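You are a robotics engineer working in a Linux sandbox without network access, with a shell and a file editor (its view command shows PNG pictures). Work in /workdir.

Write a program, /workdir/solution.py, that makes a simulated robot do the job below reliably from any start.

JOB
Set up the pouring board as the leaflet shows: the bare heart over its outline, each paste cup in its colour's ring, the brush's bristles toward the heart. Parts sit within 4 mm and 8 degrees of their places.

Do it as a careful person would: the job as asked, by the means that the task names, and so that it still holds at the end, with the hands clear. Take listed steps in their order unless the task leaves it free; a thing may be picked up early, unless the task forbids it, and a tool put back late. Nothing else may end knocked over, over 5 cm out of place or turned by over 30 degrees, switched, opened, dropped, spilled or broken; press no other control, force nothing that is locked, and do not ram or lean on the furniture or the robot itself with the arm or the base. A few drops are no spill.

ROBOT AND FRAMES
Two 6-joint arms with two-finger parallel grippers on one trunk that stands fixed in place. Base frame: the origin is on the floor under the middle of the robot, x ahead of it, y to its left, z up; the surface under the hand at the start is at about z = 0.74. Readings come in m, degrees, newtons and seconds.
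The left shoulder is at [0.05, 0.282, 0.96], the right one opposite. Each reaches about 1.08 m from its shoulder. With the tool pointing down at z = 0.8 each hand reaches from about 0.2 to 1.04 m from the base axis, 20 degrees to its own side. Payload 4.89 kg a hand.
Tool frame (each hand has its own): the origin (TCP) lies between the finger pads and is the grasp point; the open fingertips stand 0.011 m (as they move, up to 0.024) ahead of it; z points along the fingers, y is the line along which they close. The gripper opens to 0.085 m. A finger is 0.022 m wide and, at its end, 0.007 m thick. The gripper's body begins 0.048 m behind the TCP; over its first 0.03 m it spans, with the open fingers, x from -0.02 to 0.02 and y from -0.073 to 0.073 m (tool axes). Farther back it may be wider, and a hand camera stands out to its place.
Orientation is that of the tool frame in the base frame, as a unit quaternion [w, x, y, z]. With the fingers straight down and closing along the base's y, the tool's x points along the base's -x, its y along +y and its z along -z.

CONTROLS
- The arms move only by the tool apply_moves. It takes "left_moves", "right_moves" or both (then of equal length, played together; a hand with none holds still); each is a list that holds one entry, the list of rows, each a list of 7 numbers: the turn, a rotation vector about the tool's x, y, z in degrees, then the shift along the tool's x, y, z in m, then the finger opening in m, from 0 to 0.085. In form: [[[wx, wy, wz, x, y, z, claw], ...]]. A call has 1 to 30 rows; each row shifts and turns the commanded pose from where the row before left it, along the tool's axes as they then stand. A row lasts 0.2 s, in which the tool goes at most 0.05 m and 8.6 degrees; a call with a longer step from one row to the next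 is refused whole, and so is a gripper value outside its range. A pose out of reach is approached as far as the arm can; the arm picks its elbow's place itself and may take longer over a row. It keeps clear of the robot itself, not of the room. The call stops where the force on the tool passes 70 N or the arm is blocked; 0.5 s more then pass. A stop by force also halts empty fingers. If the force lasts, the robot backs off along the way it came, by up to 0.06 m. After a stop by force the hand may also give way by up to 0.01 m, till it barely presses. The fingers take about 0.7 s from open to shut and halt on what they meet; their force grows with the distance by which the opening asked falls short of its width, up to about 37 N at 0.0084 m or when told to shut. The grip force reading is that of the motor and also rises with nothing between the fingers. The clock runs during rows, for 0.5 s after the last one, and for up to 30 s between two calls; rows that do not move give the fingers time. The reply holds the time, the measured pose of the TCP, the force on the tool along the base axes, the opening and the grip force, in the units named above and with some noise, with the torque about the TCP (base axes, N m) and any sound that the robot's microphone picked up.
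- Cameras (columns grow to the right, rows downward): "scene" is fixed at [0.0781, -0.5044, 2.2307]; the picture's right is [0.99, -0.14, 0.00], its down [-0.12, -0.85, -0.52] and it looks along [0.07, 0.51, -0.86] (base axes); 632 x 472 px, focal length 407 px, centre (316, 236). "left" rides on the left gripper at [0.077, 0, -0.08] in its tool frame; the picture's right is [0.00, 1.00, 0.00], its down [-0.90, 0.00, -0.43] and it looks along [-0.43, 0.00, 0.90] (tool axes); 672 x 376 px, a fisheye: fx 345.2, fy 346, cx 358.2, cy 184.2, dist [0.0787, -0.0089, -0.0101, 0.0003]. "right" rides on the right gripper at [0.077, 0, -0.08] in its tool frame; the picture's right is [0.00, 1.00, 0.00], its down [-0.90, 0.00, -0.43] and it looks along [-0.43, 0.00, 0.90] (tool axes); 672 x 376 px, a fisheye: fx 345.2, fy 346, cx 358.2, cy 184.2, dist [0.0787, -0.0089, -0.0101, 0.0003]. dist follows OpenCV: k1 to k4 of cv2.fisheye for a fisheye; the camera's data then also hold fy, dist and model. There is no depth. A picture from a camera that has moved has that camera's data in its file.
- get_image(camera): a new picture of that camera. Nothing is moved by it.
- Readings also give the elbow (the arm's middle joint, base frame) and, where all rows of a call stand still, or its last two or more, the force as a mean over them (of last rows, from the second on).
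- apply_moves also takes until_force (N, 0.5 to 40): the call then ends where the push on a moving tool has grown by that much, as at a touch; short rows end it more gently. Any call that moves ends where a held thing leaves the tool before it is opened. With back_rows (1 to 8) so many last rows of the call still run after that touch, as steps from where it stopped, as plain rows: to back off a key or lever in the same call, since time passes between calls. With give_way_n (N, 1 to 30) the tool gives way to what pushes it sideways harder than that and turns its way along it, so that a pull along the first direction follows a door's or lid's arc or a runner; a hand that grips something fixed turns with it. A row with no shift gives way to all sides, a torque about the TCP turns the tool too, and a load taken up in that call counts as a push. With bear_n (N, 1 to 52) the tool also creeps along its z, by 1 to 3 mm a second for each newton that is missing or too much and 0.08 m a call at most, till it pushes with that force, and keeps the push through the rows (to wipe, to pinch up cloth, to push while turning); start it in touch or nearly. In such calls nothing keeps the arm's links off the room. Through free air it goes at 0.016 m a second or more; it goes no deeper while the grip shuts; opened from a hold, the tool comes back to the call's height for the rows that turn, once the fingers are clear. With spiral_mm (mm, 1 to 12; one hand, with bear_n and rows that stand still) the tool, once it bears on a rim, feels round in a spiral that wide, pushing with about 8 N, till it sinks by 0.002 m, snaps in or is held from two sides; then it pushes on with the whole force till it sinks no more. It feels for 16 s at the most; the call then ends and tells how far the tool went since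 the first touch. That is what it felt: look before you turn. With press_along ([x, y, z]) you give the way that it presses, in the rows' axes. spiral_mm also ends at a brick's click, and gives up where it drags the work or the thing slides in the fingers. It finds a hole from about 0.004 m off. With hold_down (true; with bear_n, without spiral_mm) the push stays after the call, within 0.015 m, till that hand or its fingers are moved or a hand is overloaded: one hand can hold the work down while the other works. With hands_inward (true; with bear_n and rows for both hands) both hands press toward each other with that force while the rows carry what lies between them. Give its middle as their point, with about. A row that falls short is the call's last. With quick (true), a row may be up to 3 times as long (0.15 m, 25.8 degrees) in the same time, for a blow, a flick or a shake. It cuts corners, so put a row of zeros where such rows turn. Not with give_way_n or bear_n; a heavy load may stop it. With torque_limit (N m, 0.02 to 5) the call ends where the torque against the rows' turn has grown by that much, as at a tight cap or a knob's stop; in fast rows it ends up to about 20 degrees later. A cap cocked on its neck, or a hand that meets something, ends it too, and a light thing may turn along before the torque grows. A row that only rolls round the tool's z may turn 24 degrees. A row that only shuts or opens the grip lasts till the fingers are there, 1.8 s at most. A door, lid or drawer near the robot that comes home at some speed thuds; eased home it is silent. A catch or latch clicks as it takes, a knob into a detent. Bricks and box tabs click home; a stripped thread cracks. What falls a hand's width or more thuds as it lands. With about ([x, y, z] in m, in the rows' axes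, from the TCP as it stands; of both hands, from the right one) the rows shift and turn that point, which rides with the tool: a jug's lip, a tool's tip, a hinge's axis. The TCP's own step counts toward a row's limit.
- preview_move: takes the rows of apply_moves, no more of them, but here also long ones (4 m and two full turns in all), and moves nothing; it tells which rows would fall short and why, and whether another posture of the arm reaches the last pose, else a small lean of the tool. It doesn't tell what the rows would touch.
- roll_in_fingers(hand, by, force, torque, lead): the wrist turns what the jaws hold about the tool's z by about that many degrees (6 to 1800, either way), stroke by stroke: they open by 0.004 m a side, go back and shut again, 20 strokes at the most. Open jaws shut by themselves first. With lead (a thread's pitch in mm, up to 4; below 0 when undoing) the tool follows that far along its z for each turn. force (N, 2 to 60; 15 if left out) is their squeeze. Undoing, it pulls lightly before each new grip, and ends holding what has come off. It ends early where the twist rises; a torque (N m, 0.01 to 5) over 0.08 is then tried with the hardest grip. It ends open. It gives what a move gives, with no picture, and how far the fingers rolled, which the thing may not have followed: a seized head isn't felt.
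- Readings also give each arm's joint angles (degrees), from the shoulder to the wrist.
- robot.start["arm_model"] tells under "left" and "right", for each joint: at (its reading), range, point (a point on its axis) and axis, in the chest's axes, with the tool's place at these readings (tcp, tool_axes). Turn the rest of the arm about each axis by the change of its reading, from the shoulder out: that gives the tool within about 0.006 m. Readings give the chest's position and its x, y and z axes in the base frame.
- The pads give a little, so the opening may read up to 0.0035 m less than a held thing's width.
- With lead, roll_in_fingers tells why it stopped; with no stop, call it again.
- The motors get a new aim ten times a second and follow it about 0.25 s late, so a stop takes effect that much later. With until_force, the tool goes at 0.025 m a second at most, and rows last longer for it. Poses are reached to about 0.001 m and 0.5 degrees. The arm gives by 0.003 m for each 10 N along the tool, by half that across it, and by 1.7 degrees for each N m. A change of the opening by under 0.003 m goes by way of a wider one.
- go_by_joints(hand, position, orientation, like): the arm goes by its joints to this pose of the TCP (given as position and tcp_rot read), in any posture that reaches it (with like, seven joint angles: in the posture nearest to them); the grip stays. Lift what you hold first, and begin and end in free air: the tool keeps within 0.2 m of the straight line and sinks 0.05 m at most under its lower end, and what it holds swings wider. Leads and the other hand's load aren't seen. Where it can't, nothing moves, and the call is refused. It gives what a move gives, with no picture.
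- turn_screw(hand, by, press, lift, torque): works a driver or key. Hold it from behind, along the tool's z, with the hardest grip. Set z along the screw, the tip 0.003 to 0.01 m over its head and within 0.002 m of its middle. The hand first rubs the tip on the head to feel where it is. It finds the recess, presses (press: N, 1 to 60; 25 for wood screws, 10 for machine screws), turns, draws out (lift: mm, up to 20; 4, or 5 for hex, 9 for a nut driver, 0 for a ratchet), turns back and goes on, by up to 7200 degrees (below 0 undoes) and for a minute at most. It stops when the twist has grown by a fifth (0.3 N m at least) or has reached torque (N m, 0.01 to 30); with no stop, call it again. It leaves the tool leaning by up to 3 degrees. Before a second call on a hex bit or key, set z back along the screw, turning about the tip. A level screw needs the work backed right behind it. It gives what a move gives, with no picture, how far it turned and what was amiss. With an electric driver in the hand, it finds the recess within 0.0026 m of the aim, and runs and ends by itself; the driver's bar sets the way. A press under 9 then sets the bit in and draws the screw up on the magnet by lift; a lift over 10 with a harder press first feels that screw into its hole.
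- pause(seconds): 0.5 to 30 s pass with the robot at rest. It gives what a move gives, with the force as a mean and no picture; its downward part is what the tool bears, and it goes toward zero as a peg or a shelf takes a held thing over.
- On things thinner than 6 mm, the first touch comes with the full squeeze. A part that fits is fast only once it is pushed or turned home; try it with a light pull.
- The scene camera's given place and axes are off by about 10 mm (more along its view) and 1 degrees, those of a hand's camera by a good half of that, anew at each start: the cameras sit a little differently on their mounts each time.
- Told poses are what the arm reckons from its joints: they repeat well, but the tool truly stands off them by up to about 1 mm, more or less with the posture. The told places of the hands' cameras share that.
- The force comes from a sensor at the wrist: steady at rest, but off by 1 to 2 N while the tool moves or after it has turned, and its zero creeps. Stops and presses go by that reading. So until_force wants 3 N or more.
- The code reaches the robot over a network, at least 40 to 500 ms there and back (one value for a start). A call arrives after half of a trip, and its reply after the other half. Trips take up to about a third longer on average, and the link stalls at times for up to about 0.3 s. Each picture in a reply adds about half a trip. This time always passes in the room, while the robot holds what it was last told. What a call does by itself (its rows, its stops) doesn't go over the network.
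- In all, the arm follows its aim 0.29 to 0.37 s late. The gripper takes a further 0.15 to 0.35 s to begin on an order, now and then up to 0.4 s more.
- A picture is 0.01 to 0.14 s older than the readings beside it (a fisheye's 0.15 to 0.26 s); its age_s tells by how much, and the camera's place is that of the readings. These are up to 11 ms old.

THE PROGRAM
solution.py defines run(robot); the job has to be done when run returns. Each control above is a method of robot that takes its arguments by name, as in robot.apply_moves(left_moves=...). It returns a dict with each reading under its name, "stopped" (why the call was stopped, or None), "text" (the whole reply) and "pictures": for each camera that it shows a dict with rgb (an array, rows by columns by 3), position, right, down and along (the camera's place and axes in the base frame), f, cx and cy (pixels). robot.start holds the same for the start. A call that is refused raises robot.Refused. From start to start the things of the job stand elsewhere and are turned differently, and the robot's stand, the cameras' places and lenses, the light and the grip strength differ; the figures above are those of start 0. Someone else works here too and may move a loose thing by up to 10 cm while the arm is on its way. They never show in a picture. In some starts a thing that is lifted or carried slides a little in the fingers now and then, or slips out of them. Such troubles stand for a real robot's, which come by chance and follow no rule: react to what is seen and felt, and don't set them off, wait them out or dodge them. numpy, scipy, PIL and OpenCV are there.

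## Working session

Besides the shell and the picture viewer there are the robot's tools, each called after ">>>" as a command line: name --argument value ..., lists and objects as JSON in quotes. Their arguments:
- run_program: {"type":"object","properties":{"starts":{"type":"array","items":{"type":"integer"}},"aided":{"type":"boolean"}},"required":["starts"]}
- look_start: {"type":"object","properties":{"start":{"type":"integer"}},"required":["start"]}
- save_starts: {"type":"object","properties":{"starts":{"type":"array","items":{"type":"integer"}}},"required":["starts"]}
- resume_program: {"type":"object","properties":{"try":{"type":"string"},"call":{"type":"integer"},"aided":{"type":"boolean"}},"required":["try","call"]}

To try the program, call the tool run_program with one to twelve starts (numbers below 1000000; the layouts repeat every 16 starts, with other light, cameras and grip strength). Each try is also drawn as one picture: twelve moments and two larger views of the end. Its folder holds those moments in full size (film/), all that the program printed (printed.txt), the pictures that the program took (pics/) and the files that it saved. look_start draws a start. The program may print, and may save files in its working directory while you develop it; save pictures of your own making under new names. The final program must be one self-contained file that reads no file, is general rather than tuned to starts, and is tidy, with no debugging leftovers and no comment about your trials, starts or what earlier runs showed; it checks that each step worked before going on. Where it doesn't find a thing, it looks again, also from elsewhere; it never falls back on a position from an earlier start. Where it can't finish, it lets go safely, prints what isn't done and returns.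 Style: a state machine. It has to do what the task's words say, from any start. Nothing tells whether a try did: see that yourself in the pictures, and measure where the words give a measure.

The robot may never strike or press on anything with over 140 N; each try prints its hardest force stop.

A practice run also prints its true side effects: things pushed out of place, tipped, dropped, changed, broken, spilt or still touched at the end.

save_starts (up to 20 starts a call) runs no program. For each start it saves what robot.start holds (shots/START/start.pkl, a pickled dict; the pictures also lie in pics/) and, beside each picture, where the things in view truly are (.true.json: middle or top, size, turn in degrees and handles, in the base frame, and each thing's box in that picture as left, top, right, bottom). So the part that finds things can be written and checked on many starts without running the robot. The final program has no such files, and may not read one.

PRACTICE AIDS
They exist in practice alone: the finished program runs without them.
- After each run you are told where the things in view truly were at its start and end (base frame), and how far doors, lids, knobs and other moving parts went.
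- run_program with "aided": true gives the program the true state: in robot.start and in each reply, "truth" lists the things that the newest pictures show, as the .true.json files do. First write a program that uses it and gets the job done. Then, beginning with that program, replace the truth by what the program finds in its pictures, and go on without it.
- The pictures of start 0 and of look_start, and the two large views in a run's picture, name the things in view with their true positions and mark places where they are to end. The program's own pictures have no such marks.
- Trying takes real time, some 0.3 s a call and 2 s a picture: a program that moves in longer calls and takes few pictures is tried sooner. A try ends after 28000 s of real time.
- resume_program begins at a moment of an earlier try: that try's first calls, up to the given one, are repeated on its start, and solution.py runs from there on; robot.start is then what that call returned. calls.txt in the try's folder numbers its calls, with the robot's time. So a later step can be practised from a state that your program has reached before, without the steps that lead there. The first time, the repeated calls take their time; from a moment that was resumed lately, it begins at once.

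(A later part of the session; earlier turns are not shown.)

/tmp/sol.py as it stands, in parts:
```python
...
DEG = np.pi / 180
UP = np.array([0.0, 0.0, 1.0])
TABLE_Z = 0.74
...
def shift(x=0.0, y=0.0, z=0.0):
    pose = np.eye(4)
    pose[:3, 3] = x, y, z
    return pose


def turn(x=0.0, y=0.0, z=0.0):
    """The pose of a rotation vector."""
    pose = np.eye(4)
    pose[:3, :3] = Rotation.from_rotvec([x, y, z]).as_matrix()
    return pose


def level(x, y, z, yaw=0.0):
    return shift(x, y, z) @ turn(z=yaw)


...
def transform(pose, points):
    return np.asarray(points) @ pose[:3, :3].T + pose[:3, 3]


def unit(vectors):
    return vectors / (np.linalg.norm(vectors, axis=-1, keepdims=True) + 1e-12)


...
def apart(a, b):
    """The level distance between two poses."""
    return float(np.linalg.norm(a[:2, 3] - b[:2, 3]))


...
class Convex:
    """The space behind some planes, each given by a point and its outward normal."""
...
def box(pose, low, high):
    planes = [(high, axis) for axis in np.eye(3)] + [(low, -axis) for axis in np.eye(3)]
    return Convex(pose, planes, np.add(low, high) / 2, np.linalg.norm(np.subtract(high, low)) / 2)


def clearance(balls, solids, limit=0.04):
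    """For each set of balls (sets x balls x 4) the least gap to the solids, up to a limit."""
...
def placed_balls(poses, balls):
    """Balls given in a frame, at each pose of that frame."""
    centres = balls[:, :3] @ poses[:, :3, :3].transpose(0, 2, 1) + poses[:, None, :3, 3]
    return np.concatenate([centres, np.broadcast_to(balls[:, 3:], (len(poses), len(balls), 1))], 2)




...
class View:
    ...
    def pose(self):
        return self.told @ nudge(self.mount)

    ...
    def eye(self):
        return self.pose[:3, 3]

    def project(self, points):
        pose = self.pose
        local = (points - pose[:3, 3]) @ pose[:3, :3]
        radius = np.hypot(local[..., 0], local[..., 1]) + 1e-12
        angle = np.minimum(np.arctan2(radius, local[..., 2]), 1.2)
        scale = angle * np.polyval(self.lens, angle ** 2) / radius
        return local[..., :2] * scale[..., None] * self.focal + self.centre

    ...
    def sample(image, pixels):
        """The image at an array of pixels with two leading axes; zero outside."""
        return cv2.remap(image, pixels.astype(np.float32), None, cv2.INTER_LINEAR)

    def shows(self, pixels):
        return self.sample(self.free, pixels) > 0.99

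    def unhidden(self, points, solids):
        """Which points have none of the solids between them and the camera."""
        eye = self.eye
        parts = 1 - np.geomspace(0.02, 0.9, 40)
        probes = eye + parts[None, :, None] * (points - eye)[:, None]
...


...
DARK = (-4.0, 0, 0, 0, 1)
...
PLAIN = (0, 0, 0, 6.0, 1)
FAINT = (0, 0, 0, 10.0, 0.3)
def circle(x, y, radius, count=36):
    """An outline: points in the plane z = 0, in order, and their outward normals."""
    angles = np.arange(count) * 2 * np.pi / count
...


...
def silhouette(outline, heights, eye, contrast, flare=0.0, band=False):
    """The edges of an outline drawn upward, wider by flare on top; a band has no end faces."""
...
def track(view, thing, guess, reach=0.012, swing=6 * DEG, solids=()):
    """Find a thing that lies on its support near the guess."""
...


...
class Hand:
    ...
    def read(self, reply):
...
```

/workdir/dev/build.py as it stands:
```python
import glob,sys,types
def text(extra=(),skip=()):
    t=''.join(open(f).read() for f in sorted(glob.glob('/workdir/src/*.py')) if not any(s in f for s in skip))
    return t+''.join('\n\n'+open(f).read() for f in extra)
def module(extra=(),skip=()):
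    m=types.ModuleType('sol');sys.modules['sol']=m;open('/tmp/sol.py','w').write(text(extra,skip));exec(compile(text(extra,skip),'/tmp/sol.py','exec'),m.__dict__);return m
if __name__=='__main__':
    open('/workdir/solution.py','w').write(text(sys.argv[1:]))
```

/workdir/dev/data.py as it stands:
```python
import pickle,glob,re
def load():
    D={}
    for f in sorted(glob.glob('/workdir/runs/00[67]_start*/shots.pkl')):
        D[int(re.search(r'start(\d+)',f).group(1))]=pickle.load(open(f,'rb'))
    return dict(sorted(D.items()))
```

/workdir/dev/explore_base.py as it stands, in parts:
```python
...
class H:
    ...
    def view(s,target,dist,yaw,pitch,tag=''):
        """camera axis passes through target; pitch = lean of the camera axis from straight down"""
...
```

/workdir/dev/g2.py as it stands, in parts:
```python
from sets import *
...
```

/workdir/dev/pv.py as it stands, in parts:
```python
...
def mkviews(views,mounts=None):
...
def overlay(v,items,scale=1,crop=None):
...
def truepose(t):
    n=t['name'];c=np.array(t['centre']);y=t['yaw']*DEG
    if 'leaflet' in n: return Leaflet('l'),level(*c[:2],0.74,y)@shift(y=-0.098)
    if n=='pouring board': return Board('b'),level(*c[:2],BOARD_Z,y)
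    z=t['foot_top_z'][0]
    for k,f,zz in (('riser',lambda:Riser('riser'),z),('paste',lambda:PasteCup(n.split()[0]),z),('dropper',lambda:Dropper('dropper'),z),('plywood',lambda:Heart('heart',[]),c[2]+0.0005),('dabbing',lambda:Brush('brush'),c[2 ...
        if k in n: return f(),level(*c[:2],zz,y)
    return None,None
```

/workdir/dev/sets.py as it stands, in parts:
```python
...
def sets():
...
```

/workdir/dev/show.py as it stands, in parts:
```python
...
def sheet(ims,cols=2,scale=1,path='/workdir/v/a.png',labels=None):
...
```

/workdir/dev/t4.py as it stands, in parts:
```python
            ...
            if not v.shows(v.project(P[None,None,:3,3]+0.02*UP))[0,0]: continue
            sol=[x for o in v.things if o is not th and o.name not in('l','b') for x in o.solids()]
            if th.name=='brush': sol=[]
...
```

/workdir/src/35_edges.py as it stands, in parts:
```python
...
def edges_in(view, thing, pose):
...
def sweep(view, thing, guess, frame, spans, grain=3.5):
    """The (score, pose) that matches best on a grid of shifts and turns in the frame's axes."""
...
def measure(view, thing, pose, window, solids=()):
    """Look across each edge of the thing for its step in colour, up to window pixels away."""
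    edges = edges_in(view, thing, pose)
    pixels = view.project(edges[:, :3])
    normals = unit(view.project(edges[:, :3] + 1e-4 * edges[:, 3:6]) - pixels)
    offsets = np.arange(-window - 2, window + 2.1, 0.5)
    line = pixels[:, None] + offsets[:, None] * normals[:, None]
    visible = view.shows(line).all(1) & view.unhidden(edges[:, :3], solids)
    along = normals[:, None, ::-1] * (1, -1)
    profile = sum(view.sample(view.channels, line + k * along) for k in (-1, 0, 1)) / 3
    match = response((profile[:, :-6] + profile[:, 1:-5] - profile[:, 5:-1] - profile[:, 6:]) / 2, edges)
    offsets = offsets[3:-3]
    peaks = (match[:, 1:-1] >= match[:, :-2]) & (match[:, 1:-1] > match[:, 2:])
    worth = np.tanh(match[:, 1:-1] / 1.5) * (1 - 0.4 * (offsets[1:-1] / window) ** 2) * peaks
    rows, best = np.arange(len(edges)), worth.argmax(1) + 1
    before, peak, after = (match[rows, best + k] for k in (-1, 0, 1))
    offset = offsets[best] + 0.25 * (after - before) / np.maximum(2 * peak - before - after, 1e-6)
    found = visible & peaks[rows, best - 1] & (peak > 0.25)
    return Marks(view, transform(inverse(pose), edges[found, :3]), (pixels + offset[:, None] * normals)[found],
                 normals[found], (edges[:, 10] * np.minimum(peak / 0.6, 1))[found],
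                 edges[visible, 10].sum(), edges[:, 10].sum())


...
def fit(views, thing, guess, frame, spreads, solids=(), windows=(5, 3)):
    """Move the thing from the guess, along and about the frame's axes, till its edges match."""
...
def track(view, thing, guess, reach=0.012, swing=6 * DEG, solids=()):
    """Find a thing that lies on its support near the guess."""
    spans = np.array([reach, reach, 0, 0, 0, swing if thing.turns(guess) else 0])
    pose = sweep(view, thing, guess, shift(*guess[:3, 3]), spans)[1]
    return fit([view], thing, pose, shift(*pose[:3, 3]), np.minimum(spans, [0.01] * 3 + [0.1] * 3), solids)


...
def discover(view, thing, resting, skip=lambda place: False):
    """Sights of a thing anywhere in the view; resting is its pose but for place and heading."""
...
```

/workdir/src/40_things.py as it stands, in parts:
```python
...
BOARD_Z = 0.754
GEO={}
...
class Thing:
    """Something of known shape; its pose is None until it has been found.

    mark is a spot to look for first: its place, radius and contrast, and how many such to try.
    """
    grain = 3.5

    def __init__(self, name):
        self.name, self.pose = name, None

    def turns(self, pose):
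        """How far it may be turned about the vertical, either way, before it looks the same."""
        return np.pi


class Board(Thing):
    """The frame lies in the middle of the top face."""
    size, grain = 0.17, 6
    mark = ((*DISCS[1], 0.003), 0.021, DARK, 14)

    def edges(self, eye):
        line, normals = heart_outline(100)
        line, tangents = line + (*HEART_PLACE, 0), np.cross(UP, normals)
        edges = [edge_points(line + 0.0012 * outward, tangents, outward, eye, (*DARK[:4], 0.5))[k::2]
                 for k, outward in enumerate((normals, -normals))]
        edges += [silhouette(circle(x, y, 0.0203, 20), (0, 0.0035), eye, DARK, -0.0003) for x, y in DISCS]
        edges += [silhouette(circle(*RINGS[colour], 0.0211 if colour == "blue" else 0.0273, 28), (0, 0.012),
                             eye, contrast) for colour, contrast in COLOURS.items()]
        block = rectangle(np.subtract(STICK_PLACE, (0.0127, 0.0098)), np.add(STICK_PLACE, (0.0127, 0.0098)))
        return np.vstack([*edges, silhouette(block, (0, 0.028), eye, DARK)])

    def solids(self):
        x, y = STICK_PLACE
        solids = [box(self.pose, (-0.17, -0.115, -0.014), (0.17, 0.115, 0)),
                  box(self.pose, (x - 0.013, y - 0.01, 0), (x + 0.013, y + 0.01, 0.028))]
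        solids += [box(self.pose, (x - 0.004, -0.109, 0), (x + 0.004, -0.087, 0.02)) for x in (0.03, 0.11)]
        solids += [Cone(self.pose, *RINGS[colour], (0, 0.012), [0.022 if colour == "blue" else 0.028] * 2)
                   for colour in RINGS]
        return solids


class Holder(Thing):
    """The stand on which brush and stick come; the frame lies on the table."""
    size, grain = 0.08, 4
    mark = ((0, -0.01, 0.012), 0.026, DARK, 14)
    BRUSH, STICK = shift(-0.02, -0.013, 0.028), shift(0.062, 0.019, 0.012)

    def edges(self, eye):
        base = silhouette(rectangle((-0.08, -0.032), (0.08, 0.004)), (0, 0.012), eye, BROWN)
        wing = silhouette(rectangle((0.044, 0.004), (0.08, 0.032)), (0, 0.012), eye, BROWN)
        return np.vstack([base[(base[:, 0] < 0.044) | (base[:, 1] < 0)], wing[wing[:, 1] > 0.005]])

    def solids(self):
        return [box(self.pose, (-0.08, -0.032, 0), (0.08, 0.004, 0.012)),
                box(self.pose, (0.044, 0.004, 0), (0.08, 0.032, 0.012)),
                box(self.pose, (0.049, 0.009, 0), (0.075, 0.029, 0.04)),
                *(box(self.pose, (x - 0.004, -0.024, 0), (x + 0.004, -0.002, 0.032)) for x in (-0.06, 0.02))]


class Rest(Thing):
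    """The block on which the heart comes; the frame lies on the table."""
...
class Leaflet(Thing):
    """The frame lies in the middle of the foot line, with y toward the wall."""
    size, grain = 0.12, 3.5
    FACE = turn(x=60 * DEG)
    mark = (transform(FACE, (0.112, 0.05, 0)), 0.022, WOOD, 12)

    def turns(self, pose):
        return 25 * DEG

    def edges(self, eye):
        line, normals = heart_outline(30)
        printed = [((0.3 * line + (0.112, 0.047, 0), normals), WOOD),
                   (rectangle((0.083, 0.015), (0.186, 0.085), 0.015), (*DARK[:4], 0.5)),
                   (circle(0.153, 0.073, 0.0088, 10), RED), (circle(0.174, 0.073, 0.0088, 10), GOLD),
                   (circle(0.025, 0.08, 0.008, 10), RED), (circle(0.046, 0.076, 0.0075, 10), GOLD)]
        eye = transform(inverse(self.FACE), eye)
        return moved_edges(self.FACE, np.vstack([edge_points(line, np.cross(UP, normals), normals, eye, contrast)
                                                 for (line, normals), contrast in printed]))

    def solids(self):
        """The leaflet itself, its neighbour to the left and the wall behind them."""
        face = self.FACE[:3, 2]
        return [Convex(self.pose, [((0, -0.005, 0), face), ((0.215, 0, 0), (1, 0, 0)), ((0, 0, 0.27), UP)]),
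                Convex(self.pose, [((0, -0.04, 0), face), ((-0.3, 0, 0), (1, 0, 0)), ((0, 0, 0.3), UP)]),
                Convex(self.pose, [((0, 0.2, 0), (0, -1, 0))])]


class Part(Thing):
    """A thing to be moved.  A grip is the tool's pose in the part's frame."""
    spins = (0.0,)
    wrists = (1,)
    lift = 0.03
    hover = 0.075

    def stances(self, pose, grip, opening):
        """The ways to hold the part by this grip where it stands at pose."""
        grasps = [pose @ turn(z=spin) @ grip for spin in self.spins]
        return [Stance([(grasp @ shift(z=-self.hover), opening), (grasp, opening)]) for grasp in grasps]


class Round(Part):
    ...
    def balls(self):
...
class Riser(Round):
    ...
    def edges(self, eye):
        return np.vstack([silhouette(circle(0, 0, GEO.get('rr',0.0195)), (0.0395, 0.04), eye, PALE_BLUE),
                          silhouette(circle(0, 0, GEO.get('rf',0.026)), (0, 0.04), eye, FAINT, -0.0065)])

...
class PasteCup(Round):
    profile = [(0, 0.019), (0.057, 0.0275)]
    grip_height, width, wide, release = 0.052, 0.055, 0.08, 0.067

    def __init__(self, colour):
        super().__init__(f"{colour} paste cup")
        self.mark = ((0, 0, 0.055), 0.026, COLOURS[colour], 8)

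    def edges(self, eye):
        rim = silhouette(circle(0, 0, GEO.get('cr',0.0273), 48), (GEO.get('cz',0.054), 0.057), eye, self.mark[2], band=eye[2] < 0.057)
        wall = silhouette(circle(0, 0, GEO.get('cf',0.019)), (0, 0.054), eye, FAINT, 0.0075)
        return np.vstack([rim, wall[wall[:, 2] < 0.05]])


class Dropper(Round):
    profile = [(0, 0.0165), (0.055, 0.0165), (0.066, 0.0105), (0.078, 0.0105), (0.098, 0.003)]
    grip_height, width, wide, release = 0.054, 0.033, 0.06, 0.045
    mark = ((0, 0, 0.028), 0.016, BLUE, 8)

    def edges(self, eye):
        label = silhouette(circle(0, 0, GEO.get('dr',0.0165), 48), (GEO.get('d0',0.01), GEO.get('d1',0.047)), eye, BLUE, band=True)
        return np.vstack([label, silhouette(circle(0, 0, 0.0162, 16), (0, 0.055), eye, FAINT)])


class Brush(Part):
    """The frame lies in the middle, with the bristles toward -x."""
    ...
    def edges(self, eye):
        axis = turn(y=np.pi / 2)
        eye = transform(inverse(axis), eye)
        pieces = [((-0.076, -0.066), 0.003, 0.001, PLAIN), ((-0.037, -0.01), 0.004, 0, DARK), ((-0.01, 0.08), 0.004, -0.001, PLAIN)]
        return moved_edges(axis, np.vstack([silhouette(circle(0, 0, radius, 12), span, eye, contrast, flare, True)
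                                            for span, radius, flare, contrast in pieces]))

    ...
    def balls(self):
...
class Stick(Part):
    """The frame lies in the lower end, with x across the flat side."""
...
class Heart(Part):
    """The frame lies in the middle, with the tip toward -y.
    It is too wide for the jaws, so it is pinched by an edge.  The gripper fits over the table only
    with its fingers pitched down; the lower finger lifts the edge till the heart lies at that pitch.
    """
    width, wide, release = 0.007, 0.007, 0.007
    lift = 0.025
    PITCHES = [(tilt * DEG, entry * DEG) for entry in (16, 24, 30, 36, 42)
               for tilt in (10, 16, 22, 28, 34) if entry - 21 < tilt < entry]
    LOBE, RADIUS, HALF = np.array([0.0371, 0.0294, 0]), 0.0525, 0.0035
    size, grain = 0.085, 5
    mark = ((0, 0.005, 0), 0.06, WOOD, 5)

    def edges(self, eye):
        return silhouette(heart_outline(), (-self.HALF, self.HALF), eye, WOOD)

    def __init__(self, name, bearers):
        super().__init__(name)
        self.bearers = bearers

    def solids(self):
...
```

```bash
cd /workdir && python - <<'E'
p='src/40_things.py';t=open(p).read()
t=t.replace("GEO.get('dr',0.0165)","GEO.get('dr',0.016)").replace("GEO.get('d0',0.01)","GEO.get('d0',0.0123)").replace("GEO.get('d1',0.047)","GEO.get('d1',0.0478)").replace("GEO.get('rr',0.0195)","0.0193").replace("GEO.get('rf',0.026)","0.0257")
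old=t[t.index("        rim = silhouette(circle(0, 0, GEO.get('cr'"):t.index("class Dropper")]
t=t.replace(old,'''        contrast, low = self.mark[2], eye[2] < 0.057
        wall = silhouette(circle(0, 0, 0.0188), (0, 0.054), eye, FAINT, 0.0075)
        edges = [wall[wall[:, 2] < 0.05],
                 silhouette(circle(0, 0, 0.028, 48), (0.0552, 0.057), eye, FAINT if contrast is DARK else contrast, band=low)]
        if contrast is DARK and not low:
            edges.append(silhouette(circle(0, 0, GEO.get('cr',0.025), 48), (GEO.get('cz',0.056),)*2, eye, DARK))
        return np.vstack(edges)


''')
open(p,'w').write(t)
E
cd dev; python g2.py silver "dict(cr=.025,cz=.056)" &  python t4.py dropper,riser,paste; wait
```

```text
51
silver 1.0404666501998314 {'cr': 26.59, 'cz': 57.47}
('dropper', 'far') 135 mean [2.5 0.2 0. ] sd [3.3 2.1 0. ] p95 9.0 sup [0.32 0.66 0.82]
('dropper', 'held') 13 mean [ 1.  -0.4  0. ] sd [0.7 0.9 0. ] p95 2.4 sup [0.33 0.62 0.86]
('dropper', 'near') 90 mean [0.3 0.1 0. ] sd [2.2 1.  0. ] p95 4.3 sup [0.37 0.64 0.83]
('gold paste cup', 'far') 117 mean [ 0.2 -0.2  0. ] sd [1.9 1.9 0. ] p95 4.8 sup [0.57 0.68 0.8 ]
('gold paste cup', 'held') 12 mean [0.2 0.4 0. ] sd [0.7 0.7 0. ] p95 1.7 sup [0.81 0.82 0.89]
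('gold paste cup', 'near') 80 mean [-0.2 -0.1  0. ] sd [0.9 0.7 0. ] p95 2.2 sup [0.5  0.68 0.82]
('red paste cup', 'far') 131 mean [-0.3  0.   0. ] sd [1.6 2.2 0. ] p95 5.1 sup [0.5  0.62 0.76]
('red paste cup', 'held') 12 mean [0.5 0.2 0. ] sd [0.8 0.8 0. ] p95 1.7 sup [0.78 0.8  0.89]
('red paste cup', 'near') 71 mean [ 0. -0.  0.] sd [0.8 0.7 0. ] p95 1.7 sup [0.72 0.8  0.9 ]
('riser', 'far') 524 mean [-1.1  0.2  0. ] sd [2.6 2.6 0. ] p95 7.4 sup [0.32 0.72 0.86]
('riser', 'held') 59 mean [0.9 0.  0. ] sd [2.3 0.8 0. ] p95 2.1 sup [0.48 0.58 0.77]
('riser', 'near') 250 mean [-0.2 -0.1  0. ] sd [1.8 1.2 0. ] p95 2.2 sup [0.25 0.73 0.83]
('silver paste cup', 'far') 131 mean [-0.   0.2  0. ] sd [2.5 1.9 0. ] p95 6.2 sup [0.43 0.5  0.63]
('silver paste cup', 'held') 13 mean [-0.1 -0.3  0. ] sd [1.9 0.9 0. ] p95 4.0 sup [0.35 0.36 0.45]
('silver paste cup', 'near') 92 mean [ 0.  -0.1  0. ] sd [1.5 1.6 0. ] p95 3.8 sup [0.36 0.41 0.49]
100
```

View /workdir/v/a.png

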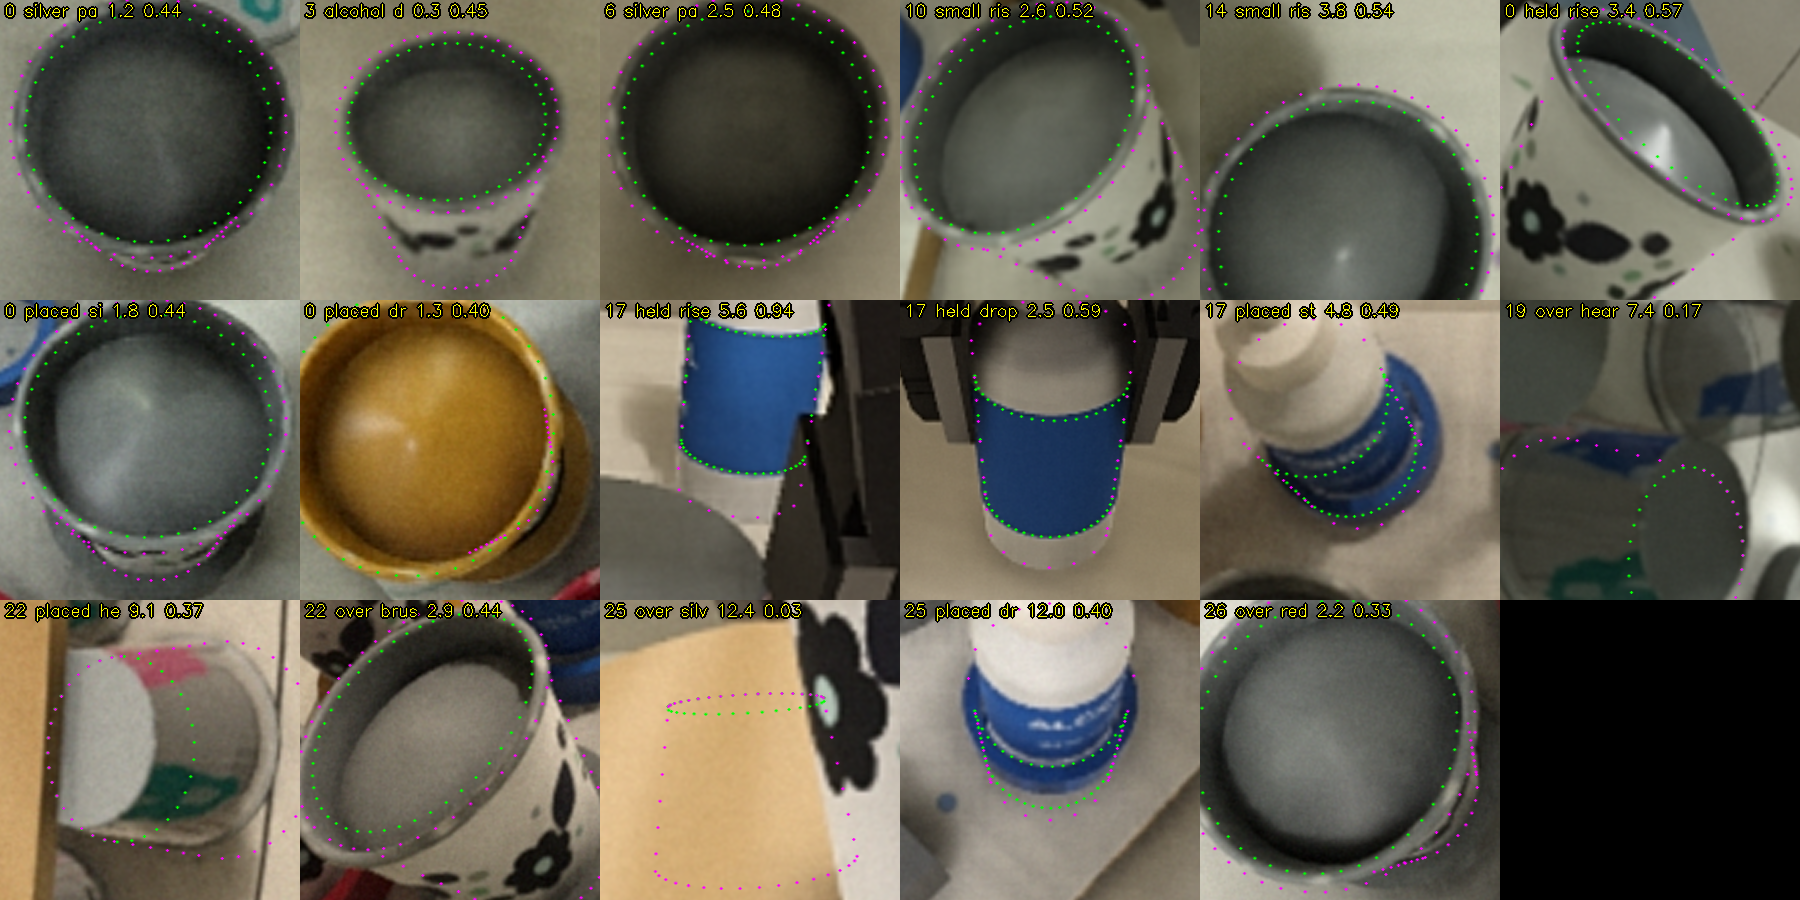

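```bash
cd /workdir && python - <<'E'
p='src/35_edges.py';t=open(p).read()
t=t.replace('''    """Look across each edge of the thing for its step in colour, up to window pixels away."""
    edges = edges_in(view, thing, pose)
    pixels = view.project(edges[:, :3])
    normals = unit(view.project(edges[:, :3] + 1e-4 * edges[:, 3:6]) - pixels)
''','''    """Look across each edge of the thing for its step in colour, up to window pixels away.

    From close by, several pixels count as one, as no thing is true to its shape that finely.
    """
    edges = edges_in(view, thing, pose)
    pixels = view.project(edges[:, :3])
    zoom = np.maximum(1, thing.near / np.linalg.norm(edges[:, :3] - view.eye, axis=1, keepdims=True))
    normals = zoom * unit(view.project(edges[:, :3] + 1e-4 * edges[:, 3:6]) - pixels)
''')
t=t.replace("                 normals[found], (edges","                 (normals / zoom ** 2)[found], (edges")
open(p,'w').write(t)
p='src/40_things.py';t=open(p).read()
t=t.replace('''    grain = 3.5

    def __init__''','''    grain, near = 3.5, 0.2

    def __init__''')
old=t[t.index("        contrast, low = self.mark[2]"):t.index("class Dropper")]
t=t.replace(old,'''        contrast, low = self.mark[2], eye[2] < 0.057
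        wall = silhouette(circle(0, 0, 0.0188), (0, 0.054), eye, FAINT, 0.0075)
        rim = circle(0, 0, GEO.get('cr',0.0268) if contrast is DARK else 0.028, 48)
        return np.vstack([wall[wall[:, 2] < 0.05], silhouette(rim, (GEO.get('cz',0.0552), 0.057), eye, contrast, band=low)])


''')
open(p,'w').write(t)
E
cd dev; (python t4.py silver; python t4.py silver "PasteCup.near=0.35")>/tmp/1 &  (python t4.py silver "PasteCup.near=0.35;GEO.update(cr=0.0265,cz=0.0565)"; python t4.py silver "PasteCup.near=0.28;GEO.update(cr=0.026,cz=0.0565)") >/tmp/2; wait; cat /tmp/1 /tmp/2
```

```text
('silver paste cup', 'far') 132 mean [-0.3  0.3  0. ] sd [2.4 1.8 0. ] p95 5.9 sup [0.67 0.74 0.88]
('silver paste cup', 'held') 13 mean [ 0.  -0.1  0. ] sd [1.6 0.6 0. ] p95 2.9 sup [0.69 0.74 0.86]
('silver paste cup', 'near') 89 mean [0.2 0.  0. ] sd [1.7 0.9 0. ] p95 3.4 sup [0.57 0.65 0.78]
13
('silver paste cup', 'far') 132 mean [-0.3  0.3  0. ] sd [2.4 1.8 0. ] p95 5.9 sup [0.71 0.77 0.88]
('silver paste cup', 'held') 13 mean [-0.2 -0.1  0. ] sd [1.4 0.6 0. ] p95 2.8 sup [0.84 0.89 0.92]
('silver paste cup', 'near') 89 mean [ 0.2 -0.   0. ] sd [1.5 0.8 0. ] p95 3.2 sup [0.7  0.8  0.92]
11
('silver paste cup', 'far') 133 mean [-0.8  0.3  0. ] sd [2.4 1.8 0. ] p95 6.1 sup [0.68 0.72 0.87]
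('silver paste cup', 'held') 13 mean [ 0.1 -0.1  0. ] sd [0.7 0.7 0. ] p95 1.6 sup [0.73 0.74 0.84]
('silver paste cup', 'near') 91 mean [ 0. -0.  0.] sd [1.6 1.1 0. ] p95 3.4 sup [0.71 0.79 0.93]
14
('silver paste cup', 'far') 133 mean [-0.6  0.2  0. ] sd [2.5 1.8 0. ] p95 6.2 sup [0.61 0.71 0.84]
('silver paste cup', 'held') 13 mean [-0.  -0.1  0. ] sd [0.6 0.6 0. ] p95 1.6 sup [0.59 0.63 0.75]
('silver paste cup', 'near') 90 mean [ 0.1 -0.1  0. ] sd [1.2 1.  0. ] p95 3.1 sup [0.57 0.68 0.85]
15
```

```bash
cd /workdir && python - <<'E'
p='src/40_things.py';t=open(p).read()
t=t.replace('''        rim = circle(0, 0, GEO.get('cr',0.0268) if contrast is DARK else 0.028, 48)
        return np.vstack([wall[wall[:, 2] < 0.05], silhouette(rim, (GEO.get('cz',0.0552), 0.057), eye, contrast, band=low)])
''','''        radius, height = (0.0263, 0.0562) if contrast is DARK else (0.028, 0.0552)
        rim = silhouette(circle(0, 0, radius, 48), (height, 0.057), eye, contrast, band=low)
        return np.vstack([wall[wall[:, 2] < 0.05], rim])
''').replace('''0.052, 0.055, 0.08, 0.067
''','''0.052, 0.055, 0.08, 0.067
    near = 0.3
''').replace("GEO.get('dr',0.016)","0.016").replace("GEO.get('d0',0.0123)","0.0123").replace("GEO.get('d1',0.0478)","0.0478")
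open(p,'w').write(t)
E
cd dev; sed -i "s/Leaflet('l')/Leaflet('leaflet')/; s/Board('b')/Board('board')/" pv.py; sed -i "s/not in('l','b')/not in('leaflet','board')/" t4.py; python t4.py heart,holder,brush,leaflet
```

```text
('brush', 'far') 73 mean [-1.  -0.5 -0.2] sd [2.9 1.9 1. ] p95 5.2 sup [0.57 0.71 0.8 ]
('brush', 'held') 2 mean [-15.7  -0.5  -0.4] sd [2.3 0.4 0.4] p95 17.9 sup [0.49 0.5  0.57]
('brush', 'near') 39 mean [ 0.2 -0.1  0.1] sd [1.5 1.7 0.9] p95 2.9 sup [0.53 0.62 0.72]
('heart', 'far') 69 mean [-0.8 -0.1  0.1] sd [1.8 1.7 0.6] p95 4.8 sup [0.72 0.82 0.91]
('heart', 'held') 1 mean [-0.5 -0.4  0.5] sd [0. 0. 0.] p95 0.6 sup [0.91 0.91 0.91]
('heart', 'near') 27 mean [-0.1  0.3  0.2] sd [0.6 0.7 0.4] p95 1.9 sup [0.77 0.83 0.95]
('holder', 'far') 79 mean [1.3 0.1 0.3] sd [1.6 1.8 0.7] p95 4.4 sup [0.58 0.67 0.82]
('holder', 'near') 35 mean [0.5 0.3 0.2] sd [1.4 0.9 0.4] p95 3.4 sup [0.61 0.64 0.72]
('leaflet', 'far') 83 mean [-1.   0.4  0.3] sd [1.8 1.3 0.7] p95 4.1 sup [0.78 0.81 0.85]
('leaflet', 'near') 6 mean [-1.2  0.2  0.5] sd [1.  1.1 0.5] p95 2.8 sup [0.75 0.76 0.79]
20
```

View /workdir/v/a.png

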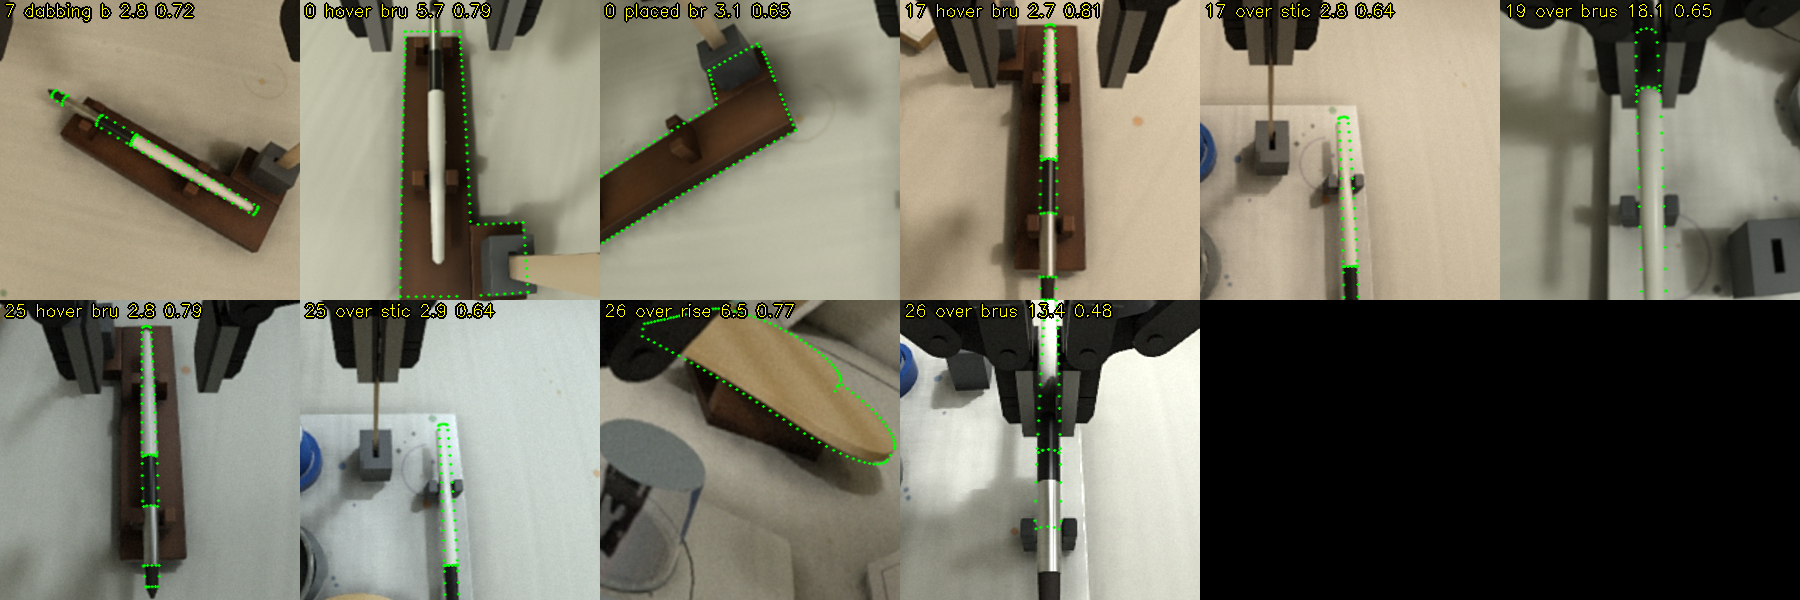

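```bash
cd /workdir/dev; cat > t5.py <<'E'
from sets import *
ims=[];L=[]
for s,V in sets():
    for v in V:
        if v.tag in sys.argv[1].split(',') and str(s) in sys.argv[2].split(','):
            ths=[th for th in v.things if th.name in sys.argv[3].split(',')]
            im=overlay(v,[(th,th.pose) for th in ths],1.6);ims.append(im[:,330:-400]);L.append(f'{s} {v.tag}');print([th.t for th in ths][0])
sheet(ims,6,labels=L)
E
python t5.py "over brush,held brush" 19,26,22 brush | cut -c1-150
```

```text
{'name': 'dabbing brush', 'centre': [0.506, 0.509, 0.798], 'size': [0.16, 0.007, 0.008], 'yaw': -98.0, 'tilt': 5, 'foot_top_z': [0.794, 0.802]}
{'name': 'dabbing brush', 'centre': [0.42, 0.328, 0.8], 'size': [0.16, 0.007, 0.008], 'yaw': 164.0, 'tilt': 5, 'foot_top_z': [0.795, 0.804]}
{'name': 'dabbing brush', 'centre': [0.531, 0.426, 0.797], 'size': [0.16, 0.007, 0.008], 'yaw': -101.0, 'tilt': 20, 'foot_top_z': [0.792, 0.802]}
{'name': 'dabbing brush', 'centre': [0.631, 0.041, 0.8], 'size': [0.16, 0.007, 0.008], 'yaw': -91.0, 'tilt': 20, 'foot_top_z': [0.795, 0.805]}
{'name': 'dabbing brush', 'centre': [0.597, 0.39, 0.798], 'size': [0.16, 0.007, 0.008], 'yaw': -85.0, 'tilt': 18, 'foot_top_z': [0.793, 0.802]}
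{'name': 'dabbing brush', 'centre': [0.627, -0.01, 0.799], 'size': [0.16, 0.007, 0.008], 'yaw': -90.0, 'tilt': 18, 'foot_top_z': [0.794, 0.804]}
```

View /workdir/v/a.png

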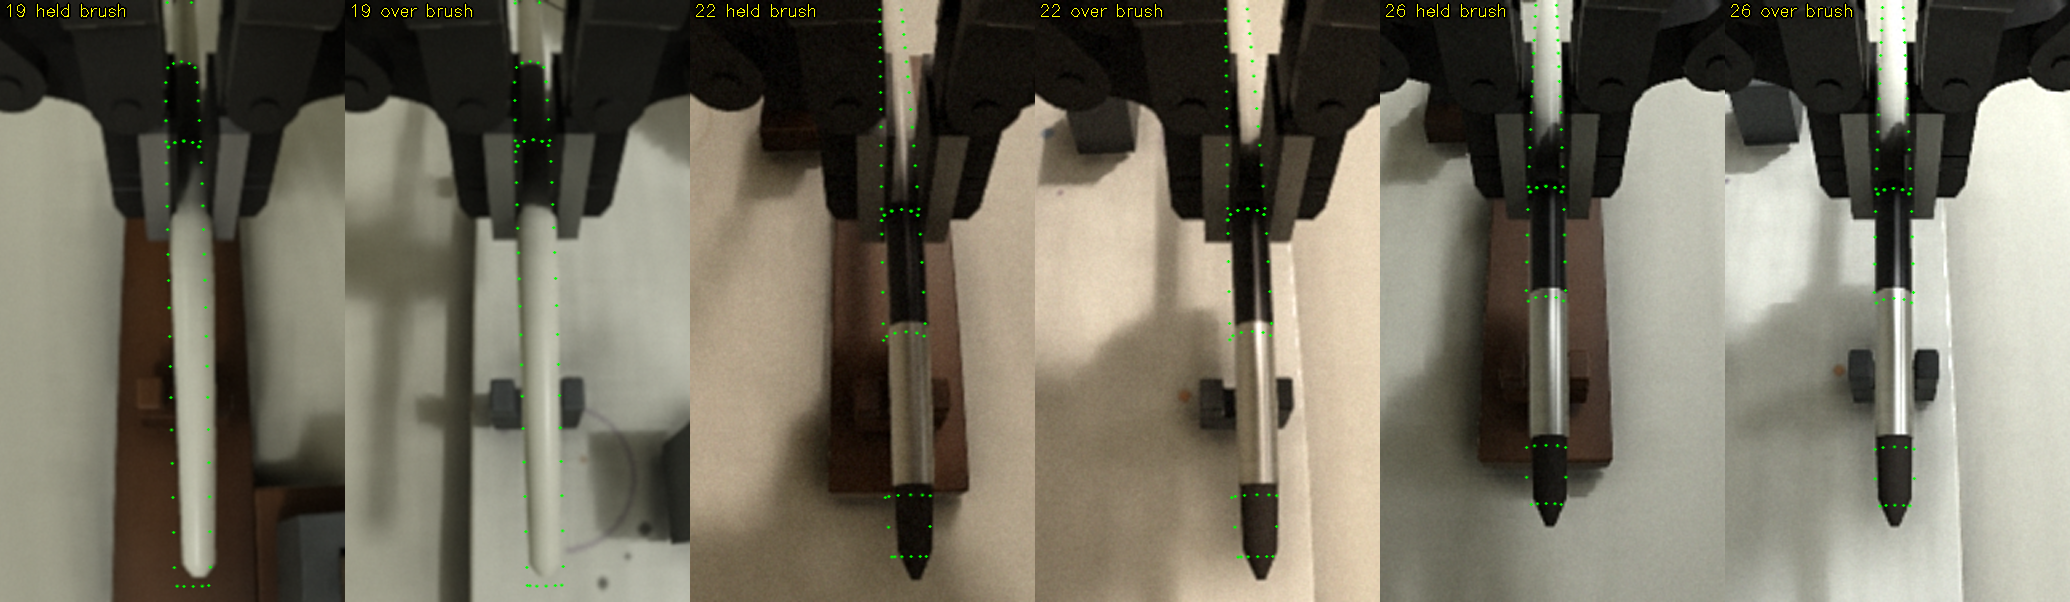

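```bash
cd /workdir && python - <<'E'
p='src/40_things.py';t=open(p).read()
t=t.replace("[((-0.076, -0.066), 0.003, 0.001, PLAIN), ((-0.037, -0.01), 0.004, 0, DARK), ((-0.01, 0.08), 0.004, -0.001, PLAIN)]","""[((-0.075, -0.064), 0.0027, 0.0008, DARK), ((-0.035, -0.009), 0.0037, 0, DARK),
                  ((-0.009, 0.0785), 0.0042, -0.0014, PLAIN)]""")
open(p,'w').write(t)
E
cd dev; python t4.py brush; cat > t6.py <<'E'
from sets import *
ims=[];L=[]
for s,V in sets():
    for v in V:
        for th in v.things:
            if th.name=='riser' and not isinstance(s,str):
                x=track(v,th,th.pose,0.004,solids=[x for o in v.things if o is not th and o.name not in('leaflet','board') for x in o.solids()]);dist=np.linalg.norm(th.pose[:3,3]-v.eye)
                if x.seen>0.8 and dist<0.45 and x.support<0.62:
                    u=v.project(th.pose[:3,3]+0.02*UP);ims.append(cv2.getRectSubPix(v.rgb[:,:,::-1].copy(),(130,130),tuple(map(float,u)))[::-1,::-1]);L.append(f'{s}{v.side[0]} {dist:.2f} {x.support:.2f}')
print(len(ims));sheet(ims[:32],8,1.6,labels=L)
E
python t6.py
```

```text
('brush', 'far') 73 mean [-0.3 -0.2 -0.1] sd [2.9 2.  1.2] p95 4.3 sup [0.52 0.7  0.76]
('brush', 'near') 39 mean [ 0.   0.2 -0.1] sd [0.8 0.9 0.5] p95 1.9 sup [0.66 0.7  0.78]
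0
3
```

View /workdir/v/a.png

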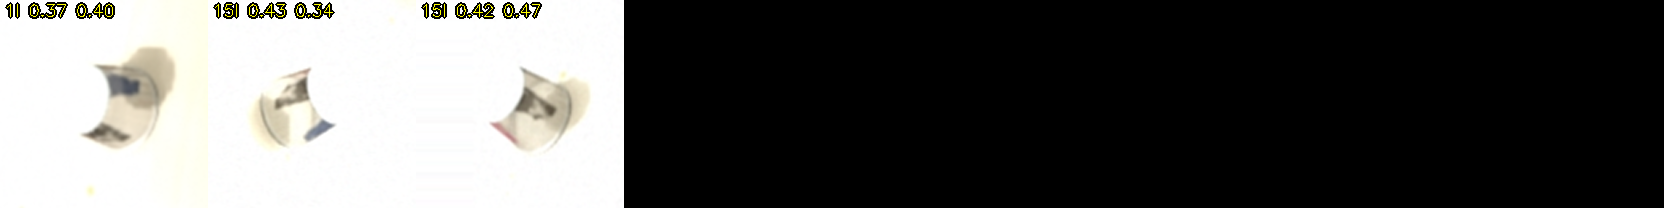

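```bash
cd /workdir && cat > src/45_scene.py <<'E'


# ---------------------------------------------------------------------------------------------
# What is known of the table
# ---------------------------------------------------------------------------------------------

class Clutter:
    """Whatever else lies about: cells that every view shows coloured or dark, taken as low posts."""
    CORNER, CELL, SHAPE, TOP = np.array([0.1, -0.8]), 0.008, (150, 220), TABLE_Z + 0.026
    centre, extent = np.zeros(3), np.inf

    def __init__(self, views, solids):
        cells = np.moveaxis(np.indices(self.SHAPE), 0, -1) * self.CELL + self.CORNER
        places = np.dstack([cells, np.full(self.SHAPE, TABLE_Z + 0.008)])
        seen, plain = np.zeros((2, *self.SHAPE), bool)
        for view in views:
            pixels = view.project(places)
            light, *tints = np.moveaxis(view.sample(view.channels, pixels), -1, 0)
            seen |= view.shows(pixels)
            plain |= view.shows(pixels) & (np.hypot(*tints) < 0.15) & (light > 0.35)
        known = clearance(np.pad(places.reshape(-1, 1, 3), ((0, 0), (0, 0), (0, 1))), solids) < 0.03
        taken = (seen & ~plain & ~known.reshape(self.SHAPE)).astype(np.uint8)
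        taken = cv2.morphologyEx(taken, cv2.MORPH_OPEN, np.ones((2, 2), np.uint8))
        self.room = (cv2.distanceTransform(1 - taken, cv2.DIST_L2, 5) - 1.5) * self.CELL
        self.bare = cells[plain & (self.room > 0.05)]

    def distance(self, points):
        cells = np.clip((points[:, :2] - self.CORNER) / self.CELL + 0.5, 0, np.array(self.SHAPE) - 1)
        return np.hypot(np.maximum(self.room[tuple(cells.astype(int).T)], 0),
                        np.maximum(points[:, 2] - self.TOP, 0))


class Scene:
    def __init__(self):
        self.board, self.leaflet = Board("board"), Leaflet("leaflet")
        self.holder, self.rest = Holder("brush holder"), Rest("heart's rest")
        self.risers = [Riser(f"riser cup {number}") for number in (1, 2, 3, 4)]
        self.heart = Heart("heart", [self.rest, *self.risers])
        self.cups = [PasteCup(colour) for colour in ("silver", "gold", "red")]
        self.dropper, self.brush, self.stick = Dropper("dropper"), Brush("brush"), Stick("stir stick")
        self.parts = [*self.risers, self.heart, *self.cups, self.dropper, self.brush, self.stick]
        self.clutter = []

    def solids(self, *but):
        """The solids of the things that have been found, but for those named."""
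        things = [self.board, self.leaflet, self.holder, self.rest, *self.parts]
        return [solid for thing in things if thing.pose is not None and thing not in but
                for solid in thing.solids()]

    def obstacles(self, *but):
        return [Convex(np.eye(4), [((0, 0, TABLE_Z), UP)]), *self.clutter, *self.solids(*but)]

    def locate(self, thing, views, restings):
        """Give the thing the pose that the most views agree on, two at least; return whether one was found."""
        solids, tried, best = self.solids(thing), [], (0, None)

        def spent(place):
            return (any(np.linalg.norm(place - other) < 0.008 for other in tried)
                    or not view.unhidden(place[None], solids)[0])

        for view, resting in product(views, restings):
            for sight in discover(view, thing, resting, spent):
                tried.append(transform(sight.pose, thing.mark[0]))
                others = [track(other, thing, sight.pose, 0.008, 3 * DEG, solids) for other in views]
                agreed = [other for other, seen in zip(views, others) if seen.sure]
                if len(agreed) > 1:
                    joint = fit(agreed, thing, sight.pose, shift(*sight.pose[:3, 3]), thing.freedom(resting), solids)
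                    score = (joint.support - 0.45) * len(agreed)
                    if joint.sure and score > best[0] and thing.has_room(joint.pose, solids):
                        best = (score, joint.pose)
        thing.pose = best[1]
        thing.score = best[0]
        return thing.pose is not None

    def survey(self, views):
        """Look for the things that have not been found yet; return those still missing."""
        wanted = [self.leaflet, self.heart, self.holder, *self.cups[::-1], self.dropper, *self.risers]
        for thing in wanted:
            if thing.pose is None and self.locate(thing, views, [thing.resting]):
                if thing is self.heart:
                    self.rest.pose = thing.pose @ Rest.UNDER_HEART
                if thing is self.holder:
                    self.brush.pose, self.stick.pose = thing.pose @ Holder.BRUSH, thing.pose @ Holder.STICK
        self.clutter = [Clutter(views, self.solids())]
        return [thing for thing in wanted if thing.pose is None]
E
python - <<'E'
p='src/40_things.py';t=open(p).read()
t=t.replace('''    grain, near = 3.5, 0.2
''','''    grain, near = 3.5, 0.2
    resting = shift(z=TABLE_Z)
''')
t=t.replace('''before it looks the same."""
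        return np.pi
''','''before it looks the same."""
        return np.pi

    def freedom(self, pose):
        """The spreads of a fit on its support."""
        return [0.01, 0.01, 0, 0, 0, 0.1 if self.turns(pose) else 0]

    def has_room(self, pose, solids):
        return True
''')
t=t.replace('''    size, grain = 0.17, 6
''','''    size, grain = 0.17, 6
    resting = shift(z=BOARD_Z)
''')
t=t.replace('''    FACE = turn(x=60 * DEG)
''','''    FACE = turn(x=60 * DEG)
    resting = level(0, 0, TABLE_Z, -np.pi / 2)
''')
t=t.replace('''    size, grain = 0.085, 5
''','''    size, grain = 0.085, 5
    resting = shift(z=TABLE_Z + 0.0355)
''')
t=t.replace('''the frame lies on the table."""

    def solids(self):
        return [box(self.pose, (-0.045''','''the frame lies on the table."""
    UNDER_HEART = level(0, 0.005, -0.0355, -8 * DEG)

    def solids(self):
        return [box(self.pose, (-0.045''')
t=t.replace('''    hover = 0.075

''','''    hover = 0.075

    def has_room(self, pose, solids):
        return clearance(placed_balls(pose[None], self.balls()), solids)[0] > -0.007

''')
t=t.replace("GEO={}\n","")
open(p,'w').write(t)
p='src/35_edges.py';t=open(p).read()
t=t.replace('''    spans = np.array([reach, reach, 0, 0, 0, swing if thing.turns(guess) else 0])
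    pose = sweep(view, thing, guess, shift(*guess[:3, 3]), spans)[1]
    return fit([view], thing, pose, shift(*pose[:3, 3]), np.minimum(spans, [0.01] * 3 + [0.1] * 3), solids)''','''    spans = (reach, reach, 0, 0, 0, min(swing, thing.turns(guess)))
    pose = sweep(view, thing, guess, shift(*guess[:3, 3]), spans)[1]
    return fit([view], thing, pose, shift(*pose[:3, 3]), thing.freedom(guess), solids)''')
open(p,'w').write(t)
E
cd dev; cat > s1.py <<'E'
from pv import *
D=load();CAL=pickle.load(open('cal.pkl','rb'));ims=[]
for s in eval(sys.argv[1]):
    d=D[s];hands,V=mkviews([v for v in d['views'] if v['tag'] in('survey','board')],CAL[s][0]);S=Scene();S.board.pose=CAL[s][1];t0=time.time()
    miss=S.survey(V);TT=[truepose(t) for t in d['things']];o=[]
    for th in [S.leaflet,S.holder]+S.parts[:-2]:
        if th.pose is not None: o.append(f"{th.name[:3]} {min(apart(P,th.pose) for x,P in TT if type(x) is type(th) and (type(x)!=PasteCup or x.name==th.name))*1000:.0f}/{th.score:.1f}")
    print(s,f'{time.time()-t0:.0f}s',[m.name for m in miss],' '.join(o))
    c=S.clutter[0];im=np.dstack([np.clip(c.room*3000,0,200)]*3).astype(np.uint8);ij=((c.bare-c.CORNER)/c.CELL+.5).astype(int);im[ij[:,0],ij[:,1]]=(200,255,200)
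    for t in d['things']: cv2.circle(im,((np.array(t['centre'][:2])-c.CORNER)/c.CELL).astype(int)[::-1].tolist(),1,(0,0,255),-1)
    ims.append(im[::-1,::-1])
sheet(ims,4,1.8,path=f'/workdir/v/{sys.argv[2]}.png')
E
export OMP_NUM_THREADS=1; python s1.py "(0,1,3,4,5,6,7)" a > /tmp/1 2>&1 & python s1.py "(8,9,10,11,12,14,15)" b >/tmp/2 2>&1; wait; cat /tmp/1 /tmp/2
```

```text
0 72s [] lea 2/2.7 bru 489/0.8 ris 2/3.5 ris 2/2.7 ris 1/2.7 ris 2/1.3 hea 561/0.3 sil 3/1.8 gol 1/0.5 red 0/0.7 dro 3/1.1
1 65s [] lea 3/2.9 bru 2/2.0 ris 1/3.0 ris 1/2.8 ris 1/1.7 ris 2/1.5 hea 1/2.8 sil 1/2.3 gol 211/1.0 red 210/1.0 dro 1/0.6
3 62s ['brush holder', 'dropper'] lea 4/1.0 ris 2/2.5 ris 4/1.4 ris 4/1.3 ris 3/0.7 hea 4/1.5 sil 1/1.0 gol 115/0.2 red 118/0.4
4 72s ['brush holder'] lea 3/2.7 ris 2/2.8 ris 1/2.3 ris 2/1.7 ris 2/1.0 hea 1/3.1 sil 1/4.2 gol 1/1.6 red 0/1.4 dro 1/1.3
5 55s ['brush holder'] lea 2/2.4 ris 1/1.9 ris 2/1.6 ris 1/1.1 ris 0/1.1 hea 2/2.0 sil 2/2.2 gol 2/1.0 red 1/1.2 dro 2/0.8
6 69s [] lea 2/3.3 bru 515/0.4 ris 1/3.2 ris 1/2.9 ris 1/2.5 ris 1/2.3 hea 1/2.1 sil 1/2.1 gol 383/0.9 red 382/1.1 dro 1/2.0
7 75s ['brush holder'] lea 0/1.6 ris 2/2.9 ris 2/1.6 ris 2/1.6 ris 3/0.8 hea 1/1.7 sil 3/1.7 gol 3/0.6 red 2/1.9 dro 3/2.1
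8 65s ['heart', 'brush holder'] lea 2/2.8 ris 1/4.0 ris 2/2.6 ris 2/2.1 ris 1/1.1 sil 2/2.9 gol 1/1.7 red 2/1.4 dro 2/1.5
9 74s [] lea 3/2.1 bru 3/0.9 ris 3/2.2 ris 4/1.5 ris 1/1.2 ris 3/1.2 hea 2/2.1 sil 7/0.5 gol 3/0.7 red 3/1.1 dro 4/1.1
10 66s ['heart'] lea 2/2.6 bru 2/1.4 ris 1/3.0 ris 1/2.2 ris 2/1.8 ris 2/1.8 sil 2/2.6 gol 2/0.6 red 0/1.0 dro 2/2.2
11 71s [] lea 2/2.8 bru 60/0.5 ris 2/3.2 ris 2/2.9 ris 1/2.6 ris 1/2.3 hea 1/3.5 sil 2/0.8 gol 2/2.6 red 2/1.1 dro 1/3.5
12 67s ['brush holder'] lea 2/1.9 ris 1/3.2 ris 1/2.9 ris 0/2.3 ris 1/1.8 hea 1/2.7 sil 0/2.5 gol 215/0.9 red 215/1.3 dro 2/0.8
14 79s ['silver paste cup'] lea 1/2.2 bru 361/1.2 ris 0/1.6 ris 1/0.9 ris 2/0.9 ris 1/0.7 hea 2/2.1 gol 2/0.6 red 1/1.5 dro 1/1.6
15 46s ['brush holder', 'riser cup 4'] lea 1/1.8 ris 2/1.6 ris 2/1.0 ris 3/0.6 hea 2/1.6 sil 3/1.5 gol 2/1.8 red 3/0.7 dro 4/1.0
```

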